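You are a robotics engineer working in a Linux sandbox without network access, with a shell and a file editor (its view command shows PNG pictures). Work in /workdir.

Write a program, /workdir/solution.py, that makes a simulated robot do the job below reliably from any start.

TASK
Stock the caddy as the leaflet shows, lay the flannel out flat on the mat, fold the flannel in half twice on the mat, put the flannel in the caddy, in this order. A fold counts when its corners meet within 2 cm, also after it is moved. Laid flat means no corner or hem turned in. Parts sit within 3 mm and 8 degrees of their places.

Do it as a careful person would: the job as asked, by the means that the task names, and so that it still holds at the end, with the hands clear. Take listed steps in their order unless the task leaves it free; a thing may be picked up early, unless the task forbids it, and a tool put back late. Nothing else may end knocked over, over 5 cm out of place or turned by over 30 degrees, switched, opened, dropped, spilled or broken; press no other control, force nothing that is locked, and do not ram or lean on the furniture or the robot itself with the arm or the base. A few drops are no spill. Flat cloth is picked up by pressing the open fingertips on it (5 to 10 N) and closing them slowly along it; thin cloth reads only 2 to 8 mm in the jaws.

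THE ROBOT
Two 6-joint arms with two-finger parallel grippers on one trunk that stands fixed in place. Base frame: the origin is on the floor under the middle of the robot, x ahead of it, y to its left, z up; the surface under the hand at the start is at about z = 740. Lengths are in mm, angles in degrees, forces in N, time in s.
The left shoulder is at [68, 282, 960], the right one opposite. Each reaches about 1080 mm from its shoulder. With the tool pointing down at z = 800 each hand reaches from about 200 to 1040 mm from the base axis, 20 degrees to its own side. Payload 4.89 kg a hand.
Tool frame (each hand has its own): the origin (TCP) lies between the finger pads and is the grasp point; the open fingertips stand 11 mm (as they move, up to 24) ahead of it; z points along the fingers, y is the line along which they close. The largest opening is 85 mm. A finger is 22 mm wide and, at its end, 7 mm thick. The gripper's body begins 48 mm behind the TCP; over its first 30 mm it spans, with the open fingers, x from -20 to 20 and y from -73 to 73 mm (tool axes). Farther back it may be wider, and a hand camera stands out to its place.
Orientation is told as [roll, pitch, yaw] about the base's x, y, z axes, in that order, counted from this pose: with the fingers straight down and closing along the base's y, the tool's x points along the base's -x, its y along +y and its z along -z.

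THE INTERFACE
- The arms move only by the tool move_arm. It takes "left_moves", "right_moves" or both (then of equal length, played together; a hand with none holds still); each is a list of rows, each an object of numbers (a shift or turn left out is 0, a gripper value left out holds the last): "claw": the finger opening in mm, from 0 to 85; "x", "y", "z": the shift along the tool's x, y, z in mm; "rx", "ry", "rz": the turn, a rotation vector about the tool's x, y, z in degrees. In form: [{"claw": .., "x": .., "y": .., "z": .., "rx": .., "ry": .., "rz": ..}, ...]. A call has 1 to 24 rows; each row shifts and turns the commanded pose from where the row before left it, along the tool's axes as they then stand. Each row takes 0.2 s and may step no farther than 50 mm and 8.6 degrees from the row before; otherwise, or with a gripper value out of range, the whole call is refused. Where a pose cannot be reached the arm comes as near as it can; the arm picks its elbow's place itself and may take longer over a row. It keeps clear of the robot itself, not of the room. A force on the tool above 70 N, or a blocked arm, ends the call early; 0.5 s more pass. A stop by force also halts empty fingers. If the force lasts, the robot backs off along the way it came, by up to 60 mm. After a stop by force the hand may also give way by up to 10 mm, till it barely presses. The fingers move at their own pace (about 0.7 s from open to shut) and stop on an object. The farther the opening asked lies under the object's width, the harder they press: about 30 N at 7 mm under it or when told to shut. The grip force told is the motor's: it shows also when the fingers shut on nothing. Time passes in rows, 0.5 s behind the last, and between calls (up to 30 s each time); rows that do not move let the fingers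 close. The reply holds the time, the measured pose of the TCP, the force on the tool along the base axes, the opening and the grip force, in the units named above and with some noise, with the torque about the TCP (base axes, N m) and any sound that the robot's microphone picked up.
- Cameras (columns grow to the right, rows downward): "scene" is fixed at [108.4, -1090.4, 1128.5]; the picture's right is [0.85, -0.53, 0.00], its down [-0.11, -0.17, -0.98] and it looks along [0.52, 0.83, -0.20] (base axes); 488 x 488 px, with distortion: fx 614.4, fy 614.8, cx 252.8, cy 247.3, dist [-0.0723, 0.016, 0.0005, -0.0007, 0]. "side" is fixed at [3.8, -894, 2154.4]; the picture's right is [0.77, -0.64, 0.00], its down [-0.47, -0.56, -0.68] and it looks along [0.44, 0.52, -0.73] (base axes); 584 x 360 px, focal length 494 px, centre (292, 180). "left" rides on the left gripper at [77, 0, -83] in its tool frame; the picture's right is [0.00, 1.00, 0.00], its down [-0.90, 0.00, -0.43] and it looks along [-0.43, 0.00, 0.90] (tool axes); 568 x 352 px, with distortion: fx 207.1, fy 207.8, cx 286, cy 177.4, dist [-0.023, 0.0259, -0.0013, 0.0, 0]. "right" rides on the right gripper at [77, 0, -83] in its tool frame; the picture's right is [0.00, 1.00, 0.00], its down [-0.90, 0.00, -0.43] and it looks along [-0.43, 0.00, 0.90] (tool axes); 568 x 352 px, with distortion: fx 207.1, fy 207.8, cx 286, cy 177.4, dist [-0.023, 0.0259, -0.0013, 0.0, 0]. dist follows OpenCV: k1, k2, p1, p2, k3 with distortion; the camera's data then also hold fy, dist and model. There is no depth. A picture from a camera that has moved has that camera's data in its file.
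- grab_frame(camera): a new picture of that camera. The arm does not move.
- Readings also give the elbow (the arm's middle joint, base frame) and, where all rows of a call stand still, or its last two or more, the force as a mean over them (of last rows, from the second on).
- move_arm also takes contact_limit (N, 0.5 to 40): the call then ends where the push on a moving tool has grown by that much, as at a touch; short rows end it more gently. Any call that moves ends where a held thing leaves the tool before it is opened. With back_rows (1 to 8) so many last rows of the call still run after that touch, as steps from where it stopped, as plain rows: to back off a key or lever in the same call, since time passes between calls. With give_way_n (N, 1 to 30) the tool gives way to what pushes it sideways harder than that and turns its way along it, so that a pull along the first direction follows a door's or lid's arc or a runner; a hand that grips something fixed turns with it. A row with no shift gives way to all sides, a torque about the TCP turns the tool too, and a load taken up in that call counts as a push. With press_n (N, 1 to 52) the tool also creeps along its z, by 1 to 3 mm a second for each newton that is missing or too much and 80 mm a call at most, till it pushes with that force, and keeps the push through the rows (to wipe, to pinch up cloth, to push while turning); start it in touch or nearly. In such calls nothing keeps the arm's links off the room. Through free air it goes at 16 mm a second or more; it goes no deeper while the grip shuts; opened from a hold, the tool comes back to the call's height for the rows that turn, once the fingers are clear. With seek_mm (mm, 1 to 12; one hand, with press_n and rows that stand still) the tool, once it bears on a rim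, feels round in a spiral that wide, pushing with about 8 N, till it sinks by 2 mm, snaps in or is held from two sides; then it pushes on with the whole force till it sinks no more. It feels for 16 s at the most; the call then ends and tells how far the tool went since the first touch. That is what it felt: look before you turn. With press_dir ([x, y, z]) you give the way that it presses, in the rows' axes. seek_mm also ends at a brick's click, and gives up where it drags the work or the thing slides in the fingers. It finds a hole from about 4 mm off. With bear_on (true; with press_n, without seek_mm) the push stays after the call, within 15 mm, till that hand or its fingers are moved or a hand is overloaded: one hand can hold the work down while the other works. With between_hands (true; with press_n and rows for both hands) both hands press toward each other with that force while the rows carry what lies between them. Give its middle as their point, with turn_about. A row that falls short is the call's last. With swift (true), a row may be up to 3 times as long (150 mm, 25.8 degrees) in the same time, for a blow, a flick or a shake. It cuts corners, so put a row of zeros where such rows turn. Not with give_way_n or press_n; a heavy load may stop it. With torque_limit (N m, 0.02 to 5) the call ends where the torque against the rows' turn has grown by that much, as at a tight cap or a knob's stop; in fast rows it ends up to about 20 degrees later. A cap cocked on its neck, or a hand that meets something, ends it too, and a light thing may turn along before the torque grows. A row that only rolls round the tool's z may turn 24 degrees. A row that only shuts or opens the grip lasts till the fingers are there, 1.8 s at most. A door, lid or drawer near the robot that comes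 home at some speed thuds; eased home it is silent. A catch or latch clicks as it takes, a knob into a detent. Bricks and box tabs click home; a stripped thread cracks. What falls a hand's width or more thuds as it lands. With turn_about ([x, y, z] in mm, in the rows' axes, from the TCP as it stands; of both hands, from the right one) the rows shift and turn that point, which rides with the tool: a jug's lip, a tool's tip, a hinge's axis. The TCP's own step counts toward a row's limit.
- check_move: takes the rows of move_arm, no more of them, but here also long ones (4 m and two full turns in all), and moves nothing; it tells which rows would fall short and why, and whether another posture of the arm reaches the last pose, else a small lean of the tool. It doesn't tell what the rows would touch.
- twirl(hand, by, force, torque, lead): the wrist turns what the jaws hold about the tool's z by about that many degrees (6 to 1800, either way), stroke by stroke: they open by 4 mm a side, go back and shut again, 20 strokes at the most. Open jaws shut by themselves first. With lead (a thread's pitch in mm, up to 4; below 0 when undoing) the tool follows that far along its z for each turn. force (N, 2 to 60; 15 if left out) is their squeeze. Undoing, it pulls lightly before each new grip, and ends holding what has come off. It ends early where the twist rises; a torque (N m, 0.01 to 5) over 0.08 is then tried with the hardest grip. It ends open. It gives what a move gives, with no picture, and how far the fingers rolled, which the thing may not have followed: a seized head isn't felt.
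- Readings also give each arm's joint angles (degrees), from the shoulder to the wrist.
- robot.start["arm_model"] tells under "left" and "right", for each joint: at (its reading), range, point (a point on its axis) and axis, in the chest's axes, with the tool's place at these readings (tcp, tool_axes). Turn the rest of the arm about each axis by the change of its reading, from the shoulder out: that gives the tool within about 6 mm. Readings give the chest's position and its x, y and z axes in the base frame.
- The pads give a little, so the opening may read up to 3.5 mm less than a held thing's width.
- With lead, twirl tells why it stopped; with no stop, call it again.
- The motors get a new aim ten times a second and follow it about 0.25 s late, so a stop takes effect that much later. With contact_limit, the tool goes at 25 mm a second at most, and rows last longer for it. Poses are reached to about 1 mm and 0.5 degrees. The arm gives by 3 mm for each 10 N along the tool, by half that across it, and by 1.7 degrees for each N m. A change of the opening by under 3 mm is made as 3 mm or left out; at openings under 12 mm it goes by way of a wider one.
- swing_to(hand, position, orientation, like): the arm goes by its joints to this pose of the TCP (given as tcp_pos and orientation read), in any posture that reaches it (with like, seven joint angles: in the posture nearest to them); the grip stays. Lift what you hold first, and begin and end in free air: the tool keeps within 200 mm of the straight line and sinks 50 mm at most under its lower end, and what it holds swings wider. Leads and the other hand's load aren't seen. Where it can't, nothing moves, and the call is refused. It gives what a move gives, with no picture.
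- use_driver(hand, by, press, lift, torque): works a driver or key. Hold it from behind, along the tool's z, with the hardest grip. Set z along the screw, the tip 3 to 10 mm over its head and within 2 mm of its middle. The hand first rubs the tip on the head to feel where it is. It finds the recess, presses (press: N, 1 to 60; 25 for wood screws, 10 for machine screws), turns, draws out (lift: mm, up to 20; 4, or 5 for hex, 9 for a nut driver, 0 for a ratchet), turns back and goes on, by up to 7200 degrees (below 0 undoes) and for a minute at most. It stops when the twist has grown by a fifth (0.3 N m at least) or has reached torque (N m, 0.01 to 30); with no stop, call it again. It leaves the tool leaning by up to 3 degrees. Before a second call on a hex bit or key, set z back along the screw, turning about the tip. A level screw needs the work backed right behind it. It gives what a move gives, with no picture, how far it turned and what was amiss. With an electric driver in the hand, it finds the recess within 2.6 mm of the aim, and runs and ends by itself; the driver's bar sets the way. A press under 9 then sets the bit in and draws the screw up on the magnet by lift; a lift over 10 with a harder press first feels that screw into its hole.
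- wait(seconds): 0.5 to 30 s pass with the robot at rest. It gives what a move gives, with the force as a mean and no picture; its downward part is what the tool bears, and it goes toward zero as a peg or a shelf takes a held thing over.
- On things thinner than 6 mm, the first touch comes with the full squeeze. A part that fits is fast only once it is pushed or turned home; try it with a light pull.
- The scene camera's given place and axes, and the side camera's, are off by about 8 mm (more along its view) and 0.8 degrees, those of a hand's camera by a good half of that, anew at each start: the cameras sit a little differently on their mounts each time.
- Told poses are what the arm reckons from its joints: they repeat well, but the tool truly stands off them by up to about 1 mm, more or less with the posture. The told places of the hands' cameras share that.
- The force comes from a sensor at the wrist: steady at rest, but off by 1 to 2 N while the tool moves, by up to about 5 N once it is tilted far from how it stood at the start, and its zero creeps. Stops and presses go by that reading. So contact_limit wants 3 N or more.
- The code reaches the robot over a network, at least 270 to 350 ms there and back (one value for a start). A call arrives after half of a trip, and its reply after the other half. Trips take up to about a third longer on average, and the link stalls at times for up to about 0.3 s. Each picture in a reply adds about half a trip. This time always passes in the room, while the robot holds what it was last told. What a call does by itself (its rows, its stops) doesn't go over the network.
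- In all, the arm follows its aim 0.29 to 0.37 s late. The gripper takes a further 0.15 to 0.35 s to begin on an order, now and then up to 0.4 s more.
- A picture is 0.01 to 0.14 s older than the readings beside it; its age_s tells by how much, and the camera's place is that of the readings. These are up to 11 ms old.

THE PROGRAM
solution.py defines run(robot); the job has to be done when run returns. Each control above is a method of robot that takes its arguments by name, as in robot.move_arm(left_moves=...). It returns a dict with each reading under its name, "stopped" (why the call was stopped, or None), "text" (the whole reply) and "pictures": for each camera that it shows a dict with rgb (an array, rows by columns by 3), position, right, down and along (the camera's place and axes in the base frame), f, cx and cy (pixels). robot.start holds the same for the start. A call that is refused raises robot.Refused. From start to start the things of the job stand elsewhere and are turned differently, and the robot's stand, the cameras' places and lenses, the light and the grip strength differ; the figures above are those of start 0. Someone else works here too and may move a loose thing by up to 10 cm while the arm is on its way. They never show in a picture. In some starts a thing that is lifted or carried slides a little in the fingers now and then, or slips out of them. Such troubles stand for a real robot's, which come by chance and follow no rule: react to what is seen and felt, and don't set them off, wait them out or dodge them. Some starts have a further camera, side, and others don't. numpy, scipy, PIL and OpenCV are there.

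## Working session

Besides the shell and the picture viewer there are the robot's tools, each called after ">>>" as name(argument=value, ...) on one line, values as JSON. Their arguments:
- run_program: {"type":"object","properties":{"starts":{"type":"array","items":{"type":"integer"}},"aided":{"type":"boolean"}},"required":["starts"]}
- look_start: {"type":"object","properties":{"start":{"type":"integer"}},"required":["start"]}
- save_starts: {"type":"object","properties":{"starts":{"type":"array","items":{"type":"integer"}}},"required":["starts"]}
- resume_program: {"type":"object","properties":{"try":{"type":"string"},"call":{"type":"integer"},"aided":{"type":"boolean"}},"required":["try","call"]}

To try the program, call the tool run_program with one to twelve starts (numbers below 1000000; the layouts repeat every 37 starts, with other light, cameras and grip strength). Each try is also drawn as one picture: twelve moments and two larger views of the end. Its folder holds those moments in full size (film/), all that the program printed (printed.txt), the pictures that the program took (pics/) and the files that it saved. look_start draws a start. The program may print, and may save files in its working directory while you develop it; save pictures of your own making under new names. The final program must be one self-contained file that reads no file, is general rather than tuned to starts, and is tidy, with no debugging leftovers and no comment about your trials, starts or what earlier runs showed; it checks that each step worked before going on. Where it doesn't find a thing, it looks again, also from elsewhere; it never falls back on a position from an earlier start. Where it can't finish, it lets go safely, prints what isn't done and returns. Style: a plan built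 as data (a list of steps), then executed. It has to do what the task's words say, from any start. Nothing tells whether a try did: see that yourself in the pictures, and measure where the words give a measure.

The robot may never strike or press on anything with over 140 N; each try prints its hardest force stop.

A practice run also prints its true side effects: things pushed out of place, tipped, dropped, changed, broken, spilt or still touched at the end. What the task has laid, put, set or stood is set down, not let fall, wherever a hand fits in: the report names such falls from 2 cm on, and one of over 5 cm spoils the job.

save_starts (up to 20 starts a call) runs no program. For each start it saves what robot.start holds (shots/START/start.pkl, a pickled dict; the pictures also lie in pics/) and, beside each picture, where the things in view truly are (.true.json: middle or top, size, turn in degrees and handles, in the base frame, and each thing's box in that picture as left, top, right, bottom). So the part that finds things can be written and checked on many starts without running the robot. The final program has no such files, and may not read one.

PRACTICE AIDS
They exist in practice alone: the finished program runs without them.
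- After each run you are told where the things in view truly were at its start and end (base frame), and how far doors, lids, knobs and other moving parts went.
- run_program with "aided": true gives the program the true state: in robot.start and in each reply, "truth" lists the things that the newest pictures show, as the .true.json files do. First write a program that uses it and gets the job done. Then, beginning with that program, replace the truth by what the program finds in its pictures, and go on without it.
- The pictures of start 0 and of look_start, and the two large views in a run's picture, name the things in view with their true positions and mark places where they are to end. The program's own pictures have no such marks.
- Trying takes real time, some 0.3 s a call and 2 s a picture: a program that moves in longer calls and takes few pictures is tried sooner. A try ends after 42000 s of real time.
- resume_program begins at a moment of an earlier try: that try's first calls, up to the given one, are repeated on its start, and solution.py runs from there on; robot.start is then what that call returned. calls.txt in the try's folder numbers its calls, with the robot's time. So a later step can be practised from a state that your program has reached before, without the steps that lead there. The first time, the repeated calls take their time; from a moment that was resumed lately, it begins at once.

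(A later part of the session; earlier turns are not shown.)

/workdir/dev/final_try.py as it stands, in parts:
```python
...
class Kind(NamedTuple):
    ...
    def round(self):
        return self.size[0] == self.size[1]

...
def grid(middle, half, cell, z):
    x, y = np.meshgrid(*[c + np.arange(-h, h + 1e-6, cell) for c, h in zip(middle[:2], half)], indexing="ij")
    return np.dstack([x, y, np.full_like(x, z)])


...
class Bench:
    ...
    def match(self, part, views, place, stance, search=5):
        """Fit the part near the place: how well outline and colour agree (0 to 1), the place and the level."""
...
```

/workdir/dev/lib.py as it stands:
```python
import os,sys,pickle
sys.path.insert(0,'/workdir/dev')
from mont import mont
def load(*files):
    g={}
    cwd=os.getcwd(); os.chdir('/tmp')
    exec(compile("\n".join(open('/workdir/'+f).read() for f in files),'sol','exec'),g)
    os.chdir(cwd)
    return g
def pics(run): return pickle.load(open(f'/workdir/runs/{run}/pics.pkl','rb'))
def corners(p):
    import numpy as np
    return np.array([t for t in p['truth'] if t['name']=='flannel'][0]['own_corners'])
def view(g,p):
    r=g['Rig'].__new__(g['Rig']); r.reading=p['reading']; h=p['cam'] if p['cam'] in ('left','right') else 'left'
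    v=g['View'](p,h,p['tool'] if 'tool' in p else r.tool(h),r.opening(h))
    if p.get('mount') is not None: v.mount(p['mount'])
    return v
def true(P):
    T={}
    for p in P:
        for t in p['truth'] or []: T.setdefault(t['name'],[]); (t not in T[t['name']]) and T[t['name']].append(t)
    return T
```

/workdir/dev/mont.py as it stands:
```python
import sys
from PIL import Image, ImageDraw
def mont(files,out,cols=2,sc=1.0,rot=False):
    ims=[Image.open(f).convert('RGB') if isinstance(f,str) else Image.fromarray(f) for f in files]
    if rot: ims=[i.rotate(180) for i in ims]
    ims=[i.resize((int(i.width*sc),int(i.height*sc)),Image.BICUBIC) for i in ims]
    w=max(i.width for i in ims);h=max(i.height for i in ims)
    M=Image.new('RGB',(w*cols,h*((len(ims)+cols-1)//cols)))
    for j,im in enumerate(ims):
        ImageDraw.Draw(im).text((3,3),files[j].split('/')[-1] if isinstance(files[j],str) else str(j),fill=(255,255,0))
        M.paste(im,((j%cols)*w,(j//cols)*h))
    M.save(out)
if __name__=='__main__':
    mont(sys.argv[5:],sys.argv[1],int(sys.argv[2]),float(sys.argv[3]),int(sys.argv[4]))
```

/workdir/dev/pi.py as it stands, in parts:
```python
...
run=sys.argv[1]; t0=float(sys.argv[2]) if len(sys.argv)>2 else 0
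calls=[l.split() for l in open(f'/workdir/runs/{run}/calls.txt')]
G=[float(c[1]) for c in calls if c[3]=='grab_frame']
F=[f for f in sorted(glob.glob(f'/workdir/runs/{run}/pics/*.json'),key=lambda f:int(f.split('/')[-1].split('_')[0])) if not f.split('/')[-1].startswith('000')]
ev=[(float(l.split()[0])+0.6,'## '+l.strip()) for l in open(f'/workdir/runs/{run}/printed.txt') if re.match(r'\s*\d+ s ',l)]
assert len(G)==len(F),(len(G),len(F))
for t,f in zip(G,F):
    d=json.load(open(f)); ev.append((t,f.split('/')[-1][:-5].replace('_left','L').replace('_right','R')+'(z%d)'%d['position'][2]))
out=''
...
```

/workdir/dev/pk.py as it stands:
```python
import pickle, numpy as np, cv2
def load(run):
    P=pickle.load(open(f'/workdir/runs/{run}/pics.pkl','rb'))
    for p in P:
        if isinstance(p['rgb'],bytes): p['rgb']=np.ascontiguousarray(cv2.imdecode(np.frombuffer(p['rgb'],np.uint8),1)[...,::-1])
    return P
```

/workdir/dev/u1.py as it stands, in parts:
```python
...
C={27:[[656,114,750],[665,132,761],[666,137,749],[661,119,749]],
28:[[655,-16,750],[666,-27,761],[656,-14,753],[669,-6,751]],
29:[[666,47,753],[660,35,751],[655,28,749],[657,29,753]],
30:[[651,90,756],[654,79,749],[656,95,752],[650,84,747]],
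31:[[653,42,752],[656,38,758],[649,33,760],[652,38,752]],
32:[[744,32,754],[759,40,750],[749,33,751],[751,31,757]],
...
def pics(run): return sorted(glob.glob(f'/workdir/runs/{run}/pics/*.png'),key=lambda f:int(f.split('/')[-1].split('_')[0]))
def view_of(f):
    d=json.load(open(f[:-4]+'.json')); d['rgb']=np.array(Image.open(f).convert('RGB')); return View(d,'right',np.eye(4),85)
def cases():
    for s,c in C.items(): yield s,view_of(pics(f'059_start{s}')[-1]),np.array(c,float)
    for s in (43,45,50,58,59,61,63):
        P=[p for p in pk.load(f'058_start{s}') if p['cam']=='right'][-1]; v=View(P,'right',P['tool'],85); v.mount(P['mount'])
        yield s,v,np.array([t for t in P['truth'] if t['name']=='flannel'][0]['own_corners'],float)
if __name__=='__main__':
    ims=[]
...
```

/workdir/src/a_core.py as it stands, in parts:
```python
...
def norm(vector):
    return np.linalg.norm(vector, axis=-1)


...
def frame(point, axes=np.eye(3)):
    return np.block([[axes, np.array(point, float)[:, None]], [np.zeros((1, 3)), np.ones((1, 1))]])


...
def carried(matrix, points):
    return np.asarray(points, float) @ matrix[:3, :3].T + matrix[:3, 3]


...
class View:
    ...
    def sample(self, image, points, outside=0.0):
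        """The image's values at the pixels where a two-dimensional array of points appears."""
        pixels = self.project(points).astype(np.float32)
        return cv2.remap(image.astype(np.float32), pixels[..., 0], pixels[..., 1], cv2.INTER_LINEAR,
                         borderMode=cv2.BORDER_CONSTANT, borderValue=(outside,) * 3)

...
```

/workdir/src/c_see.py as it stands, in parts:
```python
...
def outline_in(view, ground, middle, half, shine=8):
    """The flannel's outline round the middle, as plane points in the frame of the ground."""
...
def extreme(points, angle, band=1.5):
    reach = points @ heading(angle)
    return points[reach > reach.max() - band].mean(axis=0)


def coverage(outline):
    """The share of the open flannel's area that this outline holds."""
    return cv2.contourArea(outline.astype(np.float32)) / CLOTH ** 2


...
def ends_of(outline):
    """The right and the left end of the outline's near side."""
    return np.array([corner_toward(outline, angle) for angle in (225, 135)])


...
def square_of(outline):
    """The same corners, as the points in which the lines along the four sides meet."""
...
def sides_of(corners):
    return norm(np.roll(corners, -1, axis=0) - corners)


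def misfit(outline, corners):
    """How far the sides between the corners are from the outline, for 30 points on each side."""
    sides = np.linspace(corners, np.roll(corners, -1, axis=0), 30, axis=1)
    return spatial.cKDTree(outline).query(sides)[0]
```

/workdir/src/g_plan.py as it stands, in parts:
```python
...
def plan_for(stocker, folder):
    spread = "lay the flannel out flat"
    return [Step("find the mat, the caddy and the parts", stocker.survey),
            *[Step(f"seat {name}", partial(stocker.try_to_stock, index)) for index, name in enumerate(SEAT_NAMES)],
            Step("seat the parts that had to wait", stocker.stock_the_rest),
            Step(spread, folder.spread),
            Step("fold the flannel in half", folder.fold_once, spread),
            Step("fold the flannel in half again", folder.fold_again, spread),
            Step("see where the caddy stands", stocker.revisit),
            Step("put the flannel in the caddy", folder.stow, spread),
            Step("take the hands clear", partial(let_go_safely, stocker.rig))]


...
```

View /workdir/v/a.png

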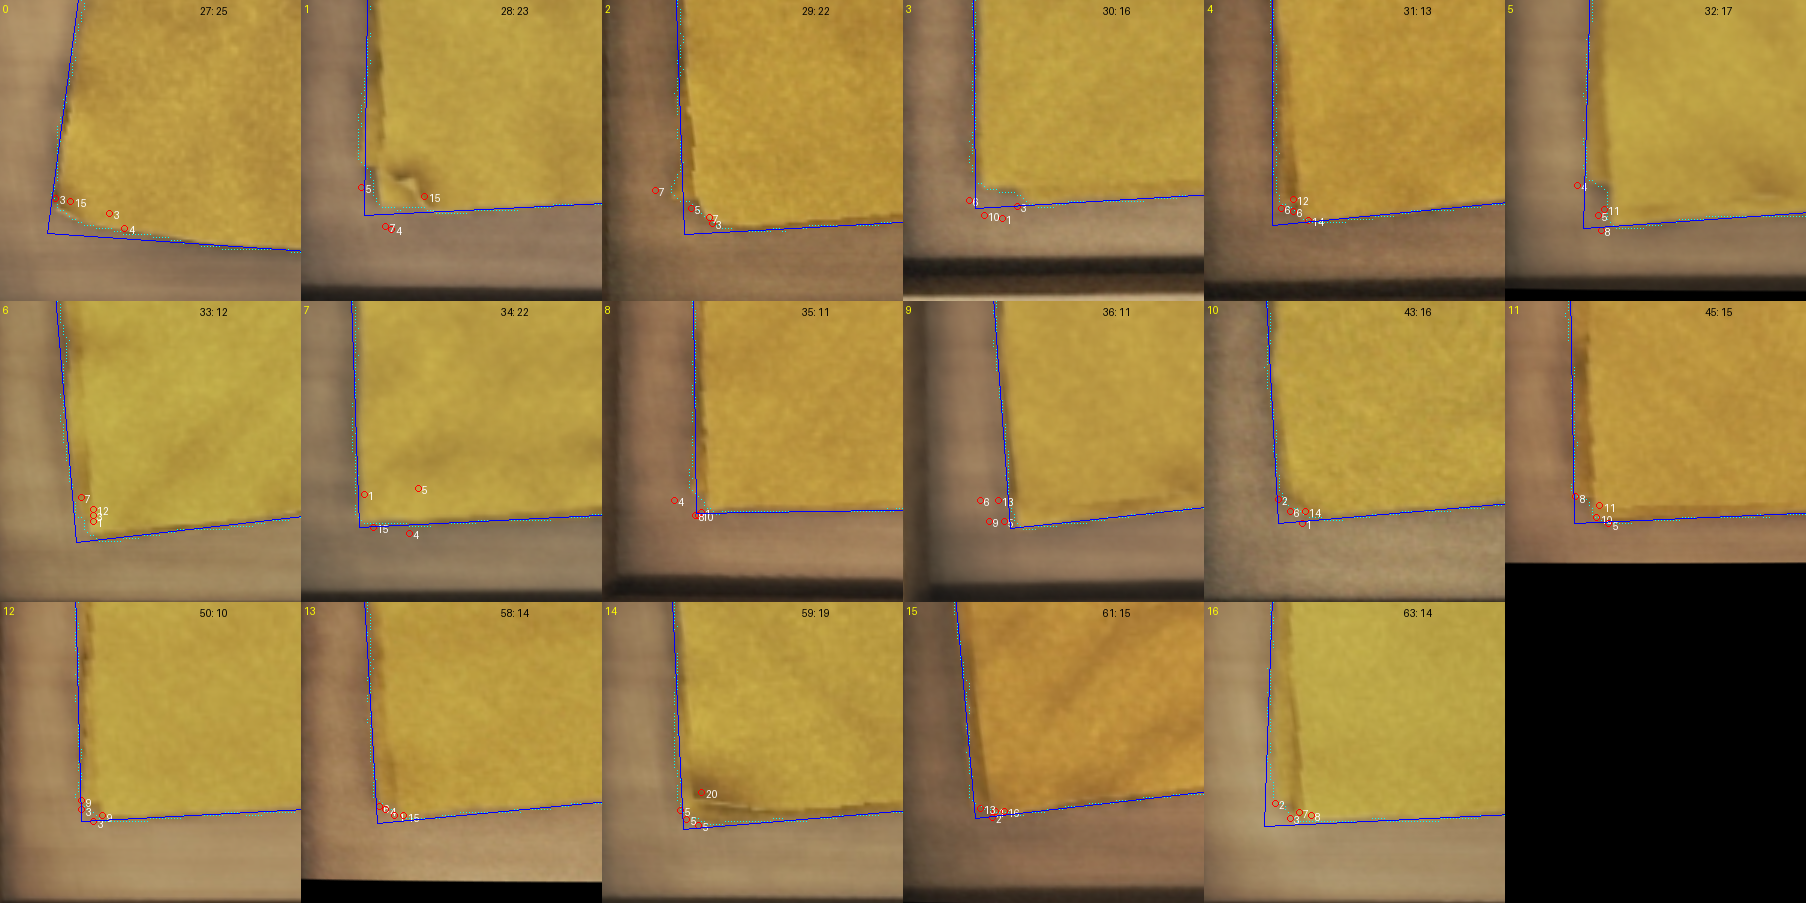

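```bash
cd /workdir/dev; cat > u2.py <<'EOF'
from u1 import *
MAT={27:(783,405),28:(783,255),29:(783,305),30:(783,355),31:(783,305),32:(883,305),33:(783,305),34:(783,305),35:(833,255),36:(783,205)}
def story(s):
    run=f'059_start{s}'
    calls=[l.split() for l in open(f'/workdir/runs/{run}/calls.txt')]
    G=[float(c[1]) for c in calls if c[3]=='grab_frame']; F=[f for f in pics(run) if not f.split('/')[-1].startswith('000')]
    ev=[(float(l.split()[0]),l.strip().split('s  ',1)[1]) for l in open(f'/workdir/runs/{run}/printed.txt') if re.match(r'\s*\d+ s ',l)]
    return G,F,ev
def ground(s): return frame((MAT[s][0]-188,MAT[s][1]-198,742))
if __name__=='__main__':
    ims=[]
    for s in C:
        G,F,ev=story(s); print('==',s,'final',round(max(norm(np.subtract(a,b)) for a in C[s] for b in C[s])))
        for k,(t,e) in enumerate(ev):
            if ev[k-1][1] in('flannel: fling','flannel: brush corners','flannel: iron corners'):
                f=[f for g_,f in zip(G,F) if g_<t+2.5 and json.load(open(f[:-4]+'.json'))['position'][2]>1150][-1]; v=view_of(f)
                o=outline_in(v,ground(s),(188,198),460)
                try: q=square_of(o); mis=misfit(o,q); print('  ',f.split('/')[-1][:3],'after',ev[k-1][1][9:14],'cov %.2f'%coverage(o),'gaps',mis[:,0],'sides',sides_of(q).round(),'bow %.1f'%mis[:,5:-4].max(),q[0].round(),q[2].round(),'->',e)
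                except Mishap: print('   no square')
                if e.startswith('fold the flannel in half') or ev[k-1][1]=='flannel: fling':
                    for c in q[[0]]:
                        pts=grid(c+(15,15),(40,40),1/2,745)[::-1,::-1]; im=v.sample(v.rgb,carried(ground(s),pts-[0,0,742])); im=np.clip(im*190/np.percentile(im[...,0],95),0,255).astype(np.uint8)
                        I=Image.fromarray(im); ImageDraw.Draw(I).text((20,5),f"{s} {f.split('/')[-1][:3]} {ev[k-1][1][9:14]} {mis[0,0]:.1f}",fill=(0,0,0)); ims.append(np.array(I))
    mont(ims,'/workdir/v/a.png',11,1)
EOF
python u2.py
```

```text
== 27 final 25
   274 after fling cov 1.03 gaps [8.  2.8 3.  1.8] sides [314. 313. 315. 314.] bow 2.6 [ 9. 38.] [326. 343.] -> flannel: brush corners
   280 after brush cov 1.03 gaps [9.3 4.4 1.3 0.5] sides [318. 313. 309. 314.] bow 3.5 [ 8. 38.] [323. 343.] -> flannel: iron corners
   297 after iron  cov 1.03 gaps [9.  2.4 0.5 0.2] sides [315. 313. 315. 314.] bow 2.0 [ 8. 38.] [328. 343.] -> fold the flannel in half
== 28 final 23
   289 after fling cov 1.07 gaps [4.4 6.2 6.7 2.3] sides [321. 321. 321. 320.] bow 3.0 [ 5. 31.] [326. 348.] -> flannel: brush corners
   298 after brush cov 1.06 gaps [4.9 3.5 7.  1.1] sides [319. 321. 322. 320.] bow 2.4 [ 5. 31.] [328. 348.] -> flannel: iron corners
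   315 after iron  cov 1.06 gaps [2.3 4.9 5.7 1.8] sides [319. 321. 320. 320.] bow 2.3 [ 4. 31.] [327. 348.] -> fold the flannel in half
== 29 final 22
   295 after fling cov 1.02 gaps [ 2.2  0.9 13.   1.9] sides [315. 312. 315. 313.] bow 2.6 [22. 28.] [333. 343.] -> flannel: brush corners
   302 after brush cov 1.01 gaps [ 2.4  0.4 16.9  1.6] sides [310. 313. 314. 311.] bow 3.2 [52. 58.] [364. 374.] -> flannel: smooth
   356 after fling cov 1.02 gaps [ 0.6  4.3  1.2 10.8] sides [316. 313. 315. 311.] bow 1.9 [13. 30.] [334. 335.] -> flannel: brush corners
   363 after brush cov 1.02 gaps [ 0.9  3.1  3.1 10.4] sides [315. 313. 316. 311.] bow 1.9 [13. 30.] [335. 335.] -> flannel: smooth
   422 after fling cov 1.03 gaps [1.5 4.6 9.6 2.3] sides [317. 312. 314. 312.] bow 1.2 [16. 29.] [330. 341.] -> flannel: brush corners
   428 after brush cov 0.96 gaps [ 2.7 11.7 15.5  0.3] sides [315. 312. 284. 310.] bow 4.1 [69. 71.] [338. 400.] -> flannel: smooth
   482 after fling cov 1.02 gaps [0.9 3.4 6.5 8.8] sides [312. 313. 316. 312.] bow 3.6 [23. 29.] [335. 347.] -> flannel: brush corners
   488 after brush cov 1.02 gaps [0.1 5.3 3.7 8.4] sides [314. 313. 314. 312.] bow 1.5 [23. 29.] [333. 347.] -> flannel: iron corners
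   505 after iron  cov 1.02 gaps [0.1 4.6 2.5 9. ] sides [314. 313. 314. 312.] bow 1.6 [23. 29.] [333. 347.] -> fold the flannel in half
   650 after fling cov 1.01 gaps [0.8 9.2 0.7 2.8] sides [314. 309. 314. 312.] bow 1.1 [22. 30.] [336. 335.] -> flannel: brush corners
   656 after brush cov 1.01 gaps [ 1.1 10.6  0.3  3.5] sides [311. 309. 314. 312.] bow 3.0 [25. 30.] [336. 335.] -> flannel: smooth
   714 after fling cov 1.01 gaps [3.1 4.6 8.3 1.7] sides [313. 306. 319. 313.] bow 7.6 [17. 29.] [339. 335.] -> flannel: brush corners
   721 after brush cov 0.98 gaps [6.6 5.2 6.9 1.3] sides [314. 302. 302. 315.] bow 2.2 [61. 60.] [349. 385.] -> flannel: iron corners
   741 after iron  cov 1.00 gaps [6.5 4.1 9.7 1.2] sides [312. 305. 309. 315.] bow 2.1 [68. 64.] [357. 396.] -> fold the flannel in half
== 30 final 16
   276 after fling cov 1.00 gaps [11.6  4.1  4.   0.6] sides [315. 307. 311. 313.] bow 1.8 [ 6. 35.] [321. 337.] -> flannel: brush corners
   282 after brush cov 0.95 gaps [14.3  6.9  8.1  2.4] sides [296. 313. 313. 291.] bow 5.4 [-49.  23.] [283. 292.] -> flannel: open up
   367 after fling cov 1.01 gaps [0.4 7.8 0.6 2.1] sides [315. 310. 310. 314.] bow 1.8 [13. 34.] [320. 349.] -> flannel: brush corners
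   374 after brush cov 1.01 gaps [0.7 7.3 0.9 2.2] sides [317. 309. 309. 314.] bow 1.8 [12. 33.] [319. 348.] -> flannel: iron corners
   395 after iron  cov 1.02 gaps [0.5 6.5 2.4 1.9] sides [317. 310. 310. 315.] bow 1.6 [13. 33.] [319. 349.] -> fold the flannel in half
== 31 final 13
   275 after fling cov 1.04 gaps [4.3 3.  5.2 0.7] sides [322. 312. 315. 319.] bow 3.0 [-1. 30.] [321. 336.] -> flannel: iron corners
   296 after iron  cov 1.05 gaps [2.1 2.4 5.8 0.3] sides [320. 314. 317. 318.] bow 1.6 [-1. 30.] [323. 338.] -> fold the flannel in half
   529 after fling cov 1.06 gaps [ 0.3 11.9  0.8  2.3] sides [322. 317. 316. 320.] bow 2.1 [-1. 31.] [324. 338.] -> flannel: brush corners
   535 after brush cov 1.06 gaps [1.  8.7 2.4 1.7] sides [321. 317. 318. 320.] bow 2.3 [-2. 31.] [326. 338.] -> flannel: iron corners
   551 after iron  cov 1.06 gaps [0.6 8.7 2.1 2.3] sides [322. 317. 318. 321.] bow 1.8 [-2. 31.] [326. 338.] -> fold the flannel in half
== 32 final 17
   271 after fling cov 1.03 gaps [1.9 0.6 6.7 0.5] sides [316. 311. 316. 317.] bow 2.0 [18. 34.] [326. 354.] -> flannel: brush corners
   277 after brush cov 1.03 gaps [1.1 1.3 6.2 0.2] sides [315. 312. 316. 317.] bow 3.3 [19. 34.] [326. 353.] -> flannel: iron corners
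   299 after iron  cov 1.03 gaps [1.5 0.6 7.  0.7] sides [314. 311. 316. 317.] bow 1.7 [19. 34.] [327. 353.] -> fold the flannel in half
== 33 final 12
   404 after fling cov 0.98 gaps [5.7 7.5 3.9 3.3] sides [326. 312. 282. 313.] bow 4.2 [ 8. 31.] [318. 351.] -> flannel: smooth
   457 after fling cov 1.03 gaps [ 8.7  1.1 13.3  2.1] sides [313. 316. 317. 315.] bow 2.7 [15. 28.] [335. 337.] -> flannel: brush corners
   466 after brush cov 1.03 gaps [9.2 0.5 9.9 3.5] sides [312. 316. 319. 315.] bow 2.1 [15. 28.] [334. 337.] -> flannel: smooth
   520 after fling cov 1.03 gaps [0.8 6.3 1.6 2.3] sides [315. 314. 313. 315.] bow 2.9 [11. 26.] [339. 322.] -> flannel: brush corners
   526 after brush cov 1.03 gaps [1.4 6.  3.2 2.4] sides [315. 314. 313. 315.] bow 3.5 [12. 25.] [338. 322.] -> flannel: iron corners
   547 after iron  cov 1.03 gaps [0.5 4.  2.4 2. ] sides [314. 314. 313. 315.] bow 3.2 [12. 25.] [339. 322.] -> fold the flannel in half
== 34 final 22
   399 after fling cov 1.01 gaps [ 1.9  4.2  4.  17.4] sides [317. 312. 310. 314.] bow 2.8 [25. 34.] [318. 366.] -> flannel: brush corners
   405 after brush cov 1.00 gaps [ 3.7  6.   4.5 15.3] sides [319. 311. 300. 312.] bow 2.6 [-22.  73.] [275. 401.] -> flannel: open up
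   472 after fling cov 1.03 gaps [0.8 4.2 5.7 3.8] sides [316. 312. 316. 314.] bow 2.2 [22. 30.] [334. 344.] -> flannel: iron corners
   492 after iron  cov 1.03 gaps [1.5 3.  6.3 1. ] sides [316. 312. 316. 314.] bow 2.3 [20. 30.] [336. 344.] -> fold the flannel in half
   674 after fling cov 1.03 gaps [1.3 9.3 2.  1.6] sides [318. 311. 317. 314.] bow 2.4 [23. 34.] [338. 346.] -> flannel: brush corners
   680 after brush cov 1.03 gaps [1.5 9.2 0.6 1.6] sides [318. 312. 316. 313.] bow 2.3 [24. 34.] [337. 346.] -> flannel: iron corners
   697 after iron  cov 1.03 gaps [1.9 8.6 1.7 1.7] sides [318. 312. 318. 313.] bow 1.7 [22. 34.] [340. 346.] -> fold the flannel in half
== 35 final 11
   306 after fling cov 1.10 gaps [0.2 2.  0.8 3.9] sides [328. 322. 327. 325.] bow 3.8 [11. 27.] [332. 357.] -> flannel: iron corners
   327 after iron  cov 1.10 gaps [1.  2.3 0.2 2. ] sides [328. 323. 327. 324.] bow 3.6 [10. 27.] [333. 357.] -> fold the flannel in half
== 36 final 11
   272 after fling cov 1.05 gaps [2.4 2.8 5.7 1.5] sides [319. 313. 321. 321.] bow 3.1 [15. 35.] [333. 353.] -> flannel: iron corners
   294 after iron  cov 1.05 gaps [3.6 1.6 4.  0.5] sides [320. 313. 319. 321.] bow 1.9 [13. 35.] [332. 353.] -> fold the flannel in half
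```

View /workdir/v/a.png

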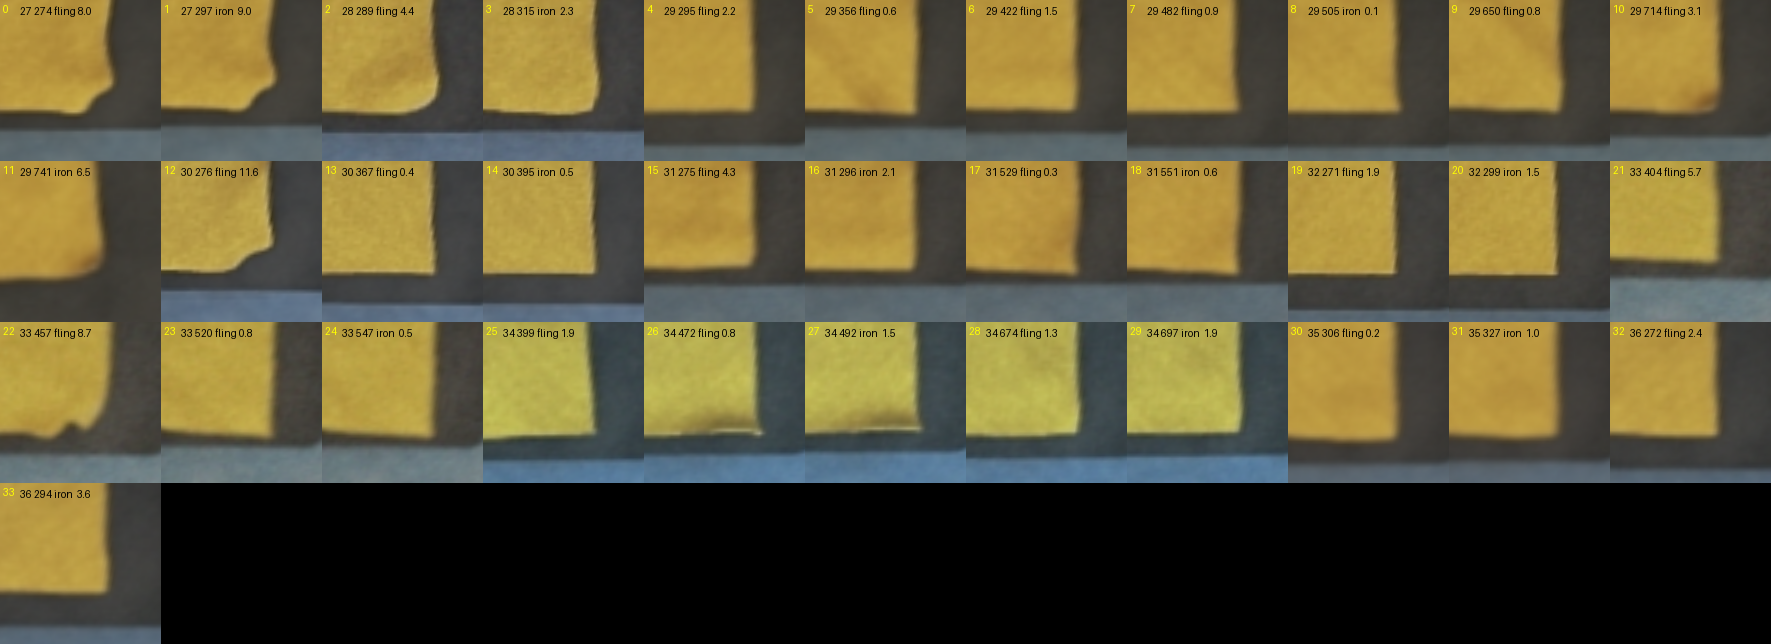

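```bash
cd /workdir/dev; cat > u3.py <<'EOF'
from u2 import *
# for each fling: near corners in the overview before, each near_ends picture, and the overview after
rows=[]
for s,after,k in [(27,274,0),(28,289,0),(30,276,0),(33,457,0),(29,714,0),(29,356,3),(29,482,3),(34,399,3),(31,275,0),(35,306,0)]:
    G,F,ev=story(s); N=[int(f.split('/')[-1][:3]) for f in F]; i=N.index(after); j=i-1
    while json.load(open(F[j][:-4]+'.json'))['position'][2]<1150: j-=1
    row=[]
    for f in F[j:i+1]:
        v=view_of(f); o=outline_in(v,ground(s),(100,198),300); c=extreme(o,225 if k==0 else 135)
        pts=grid(c+(12,12 if k==0 else -12),(45,45),1/2,745)[::-1,::-1]; im=v.sample(v.rgb,carried(ground(s),pts-[0,0,742])); im=np.clip(im*190/np.percentile(im[...,0],95),0,255).astype(np.uint8)
        I=Image.fromarray(im); e=ends_of(o)[k//3]; ImageDraw.Draw(I).text((20,5),f"{s} {f.split('/')[-1][:3]} x{e[0]:.0f} g{norm(o-e).min():.1f}",fill=(255,0,0)); row.append(np.array(I))
    rows+=(row+[np.zeros_like(row[0])]*5)[:5]
mont(rows,'/workdir/v/a.png',10,1)
EOF
python u3.py
```

```text
(no output)
```

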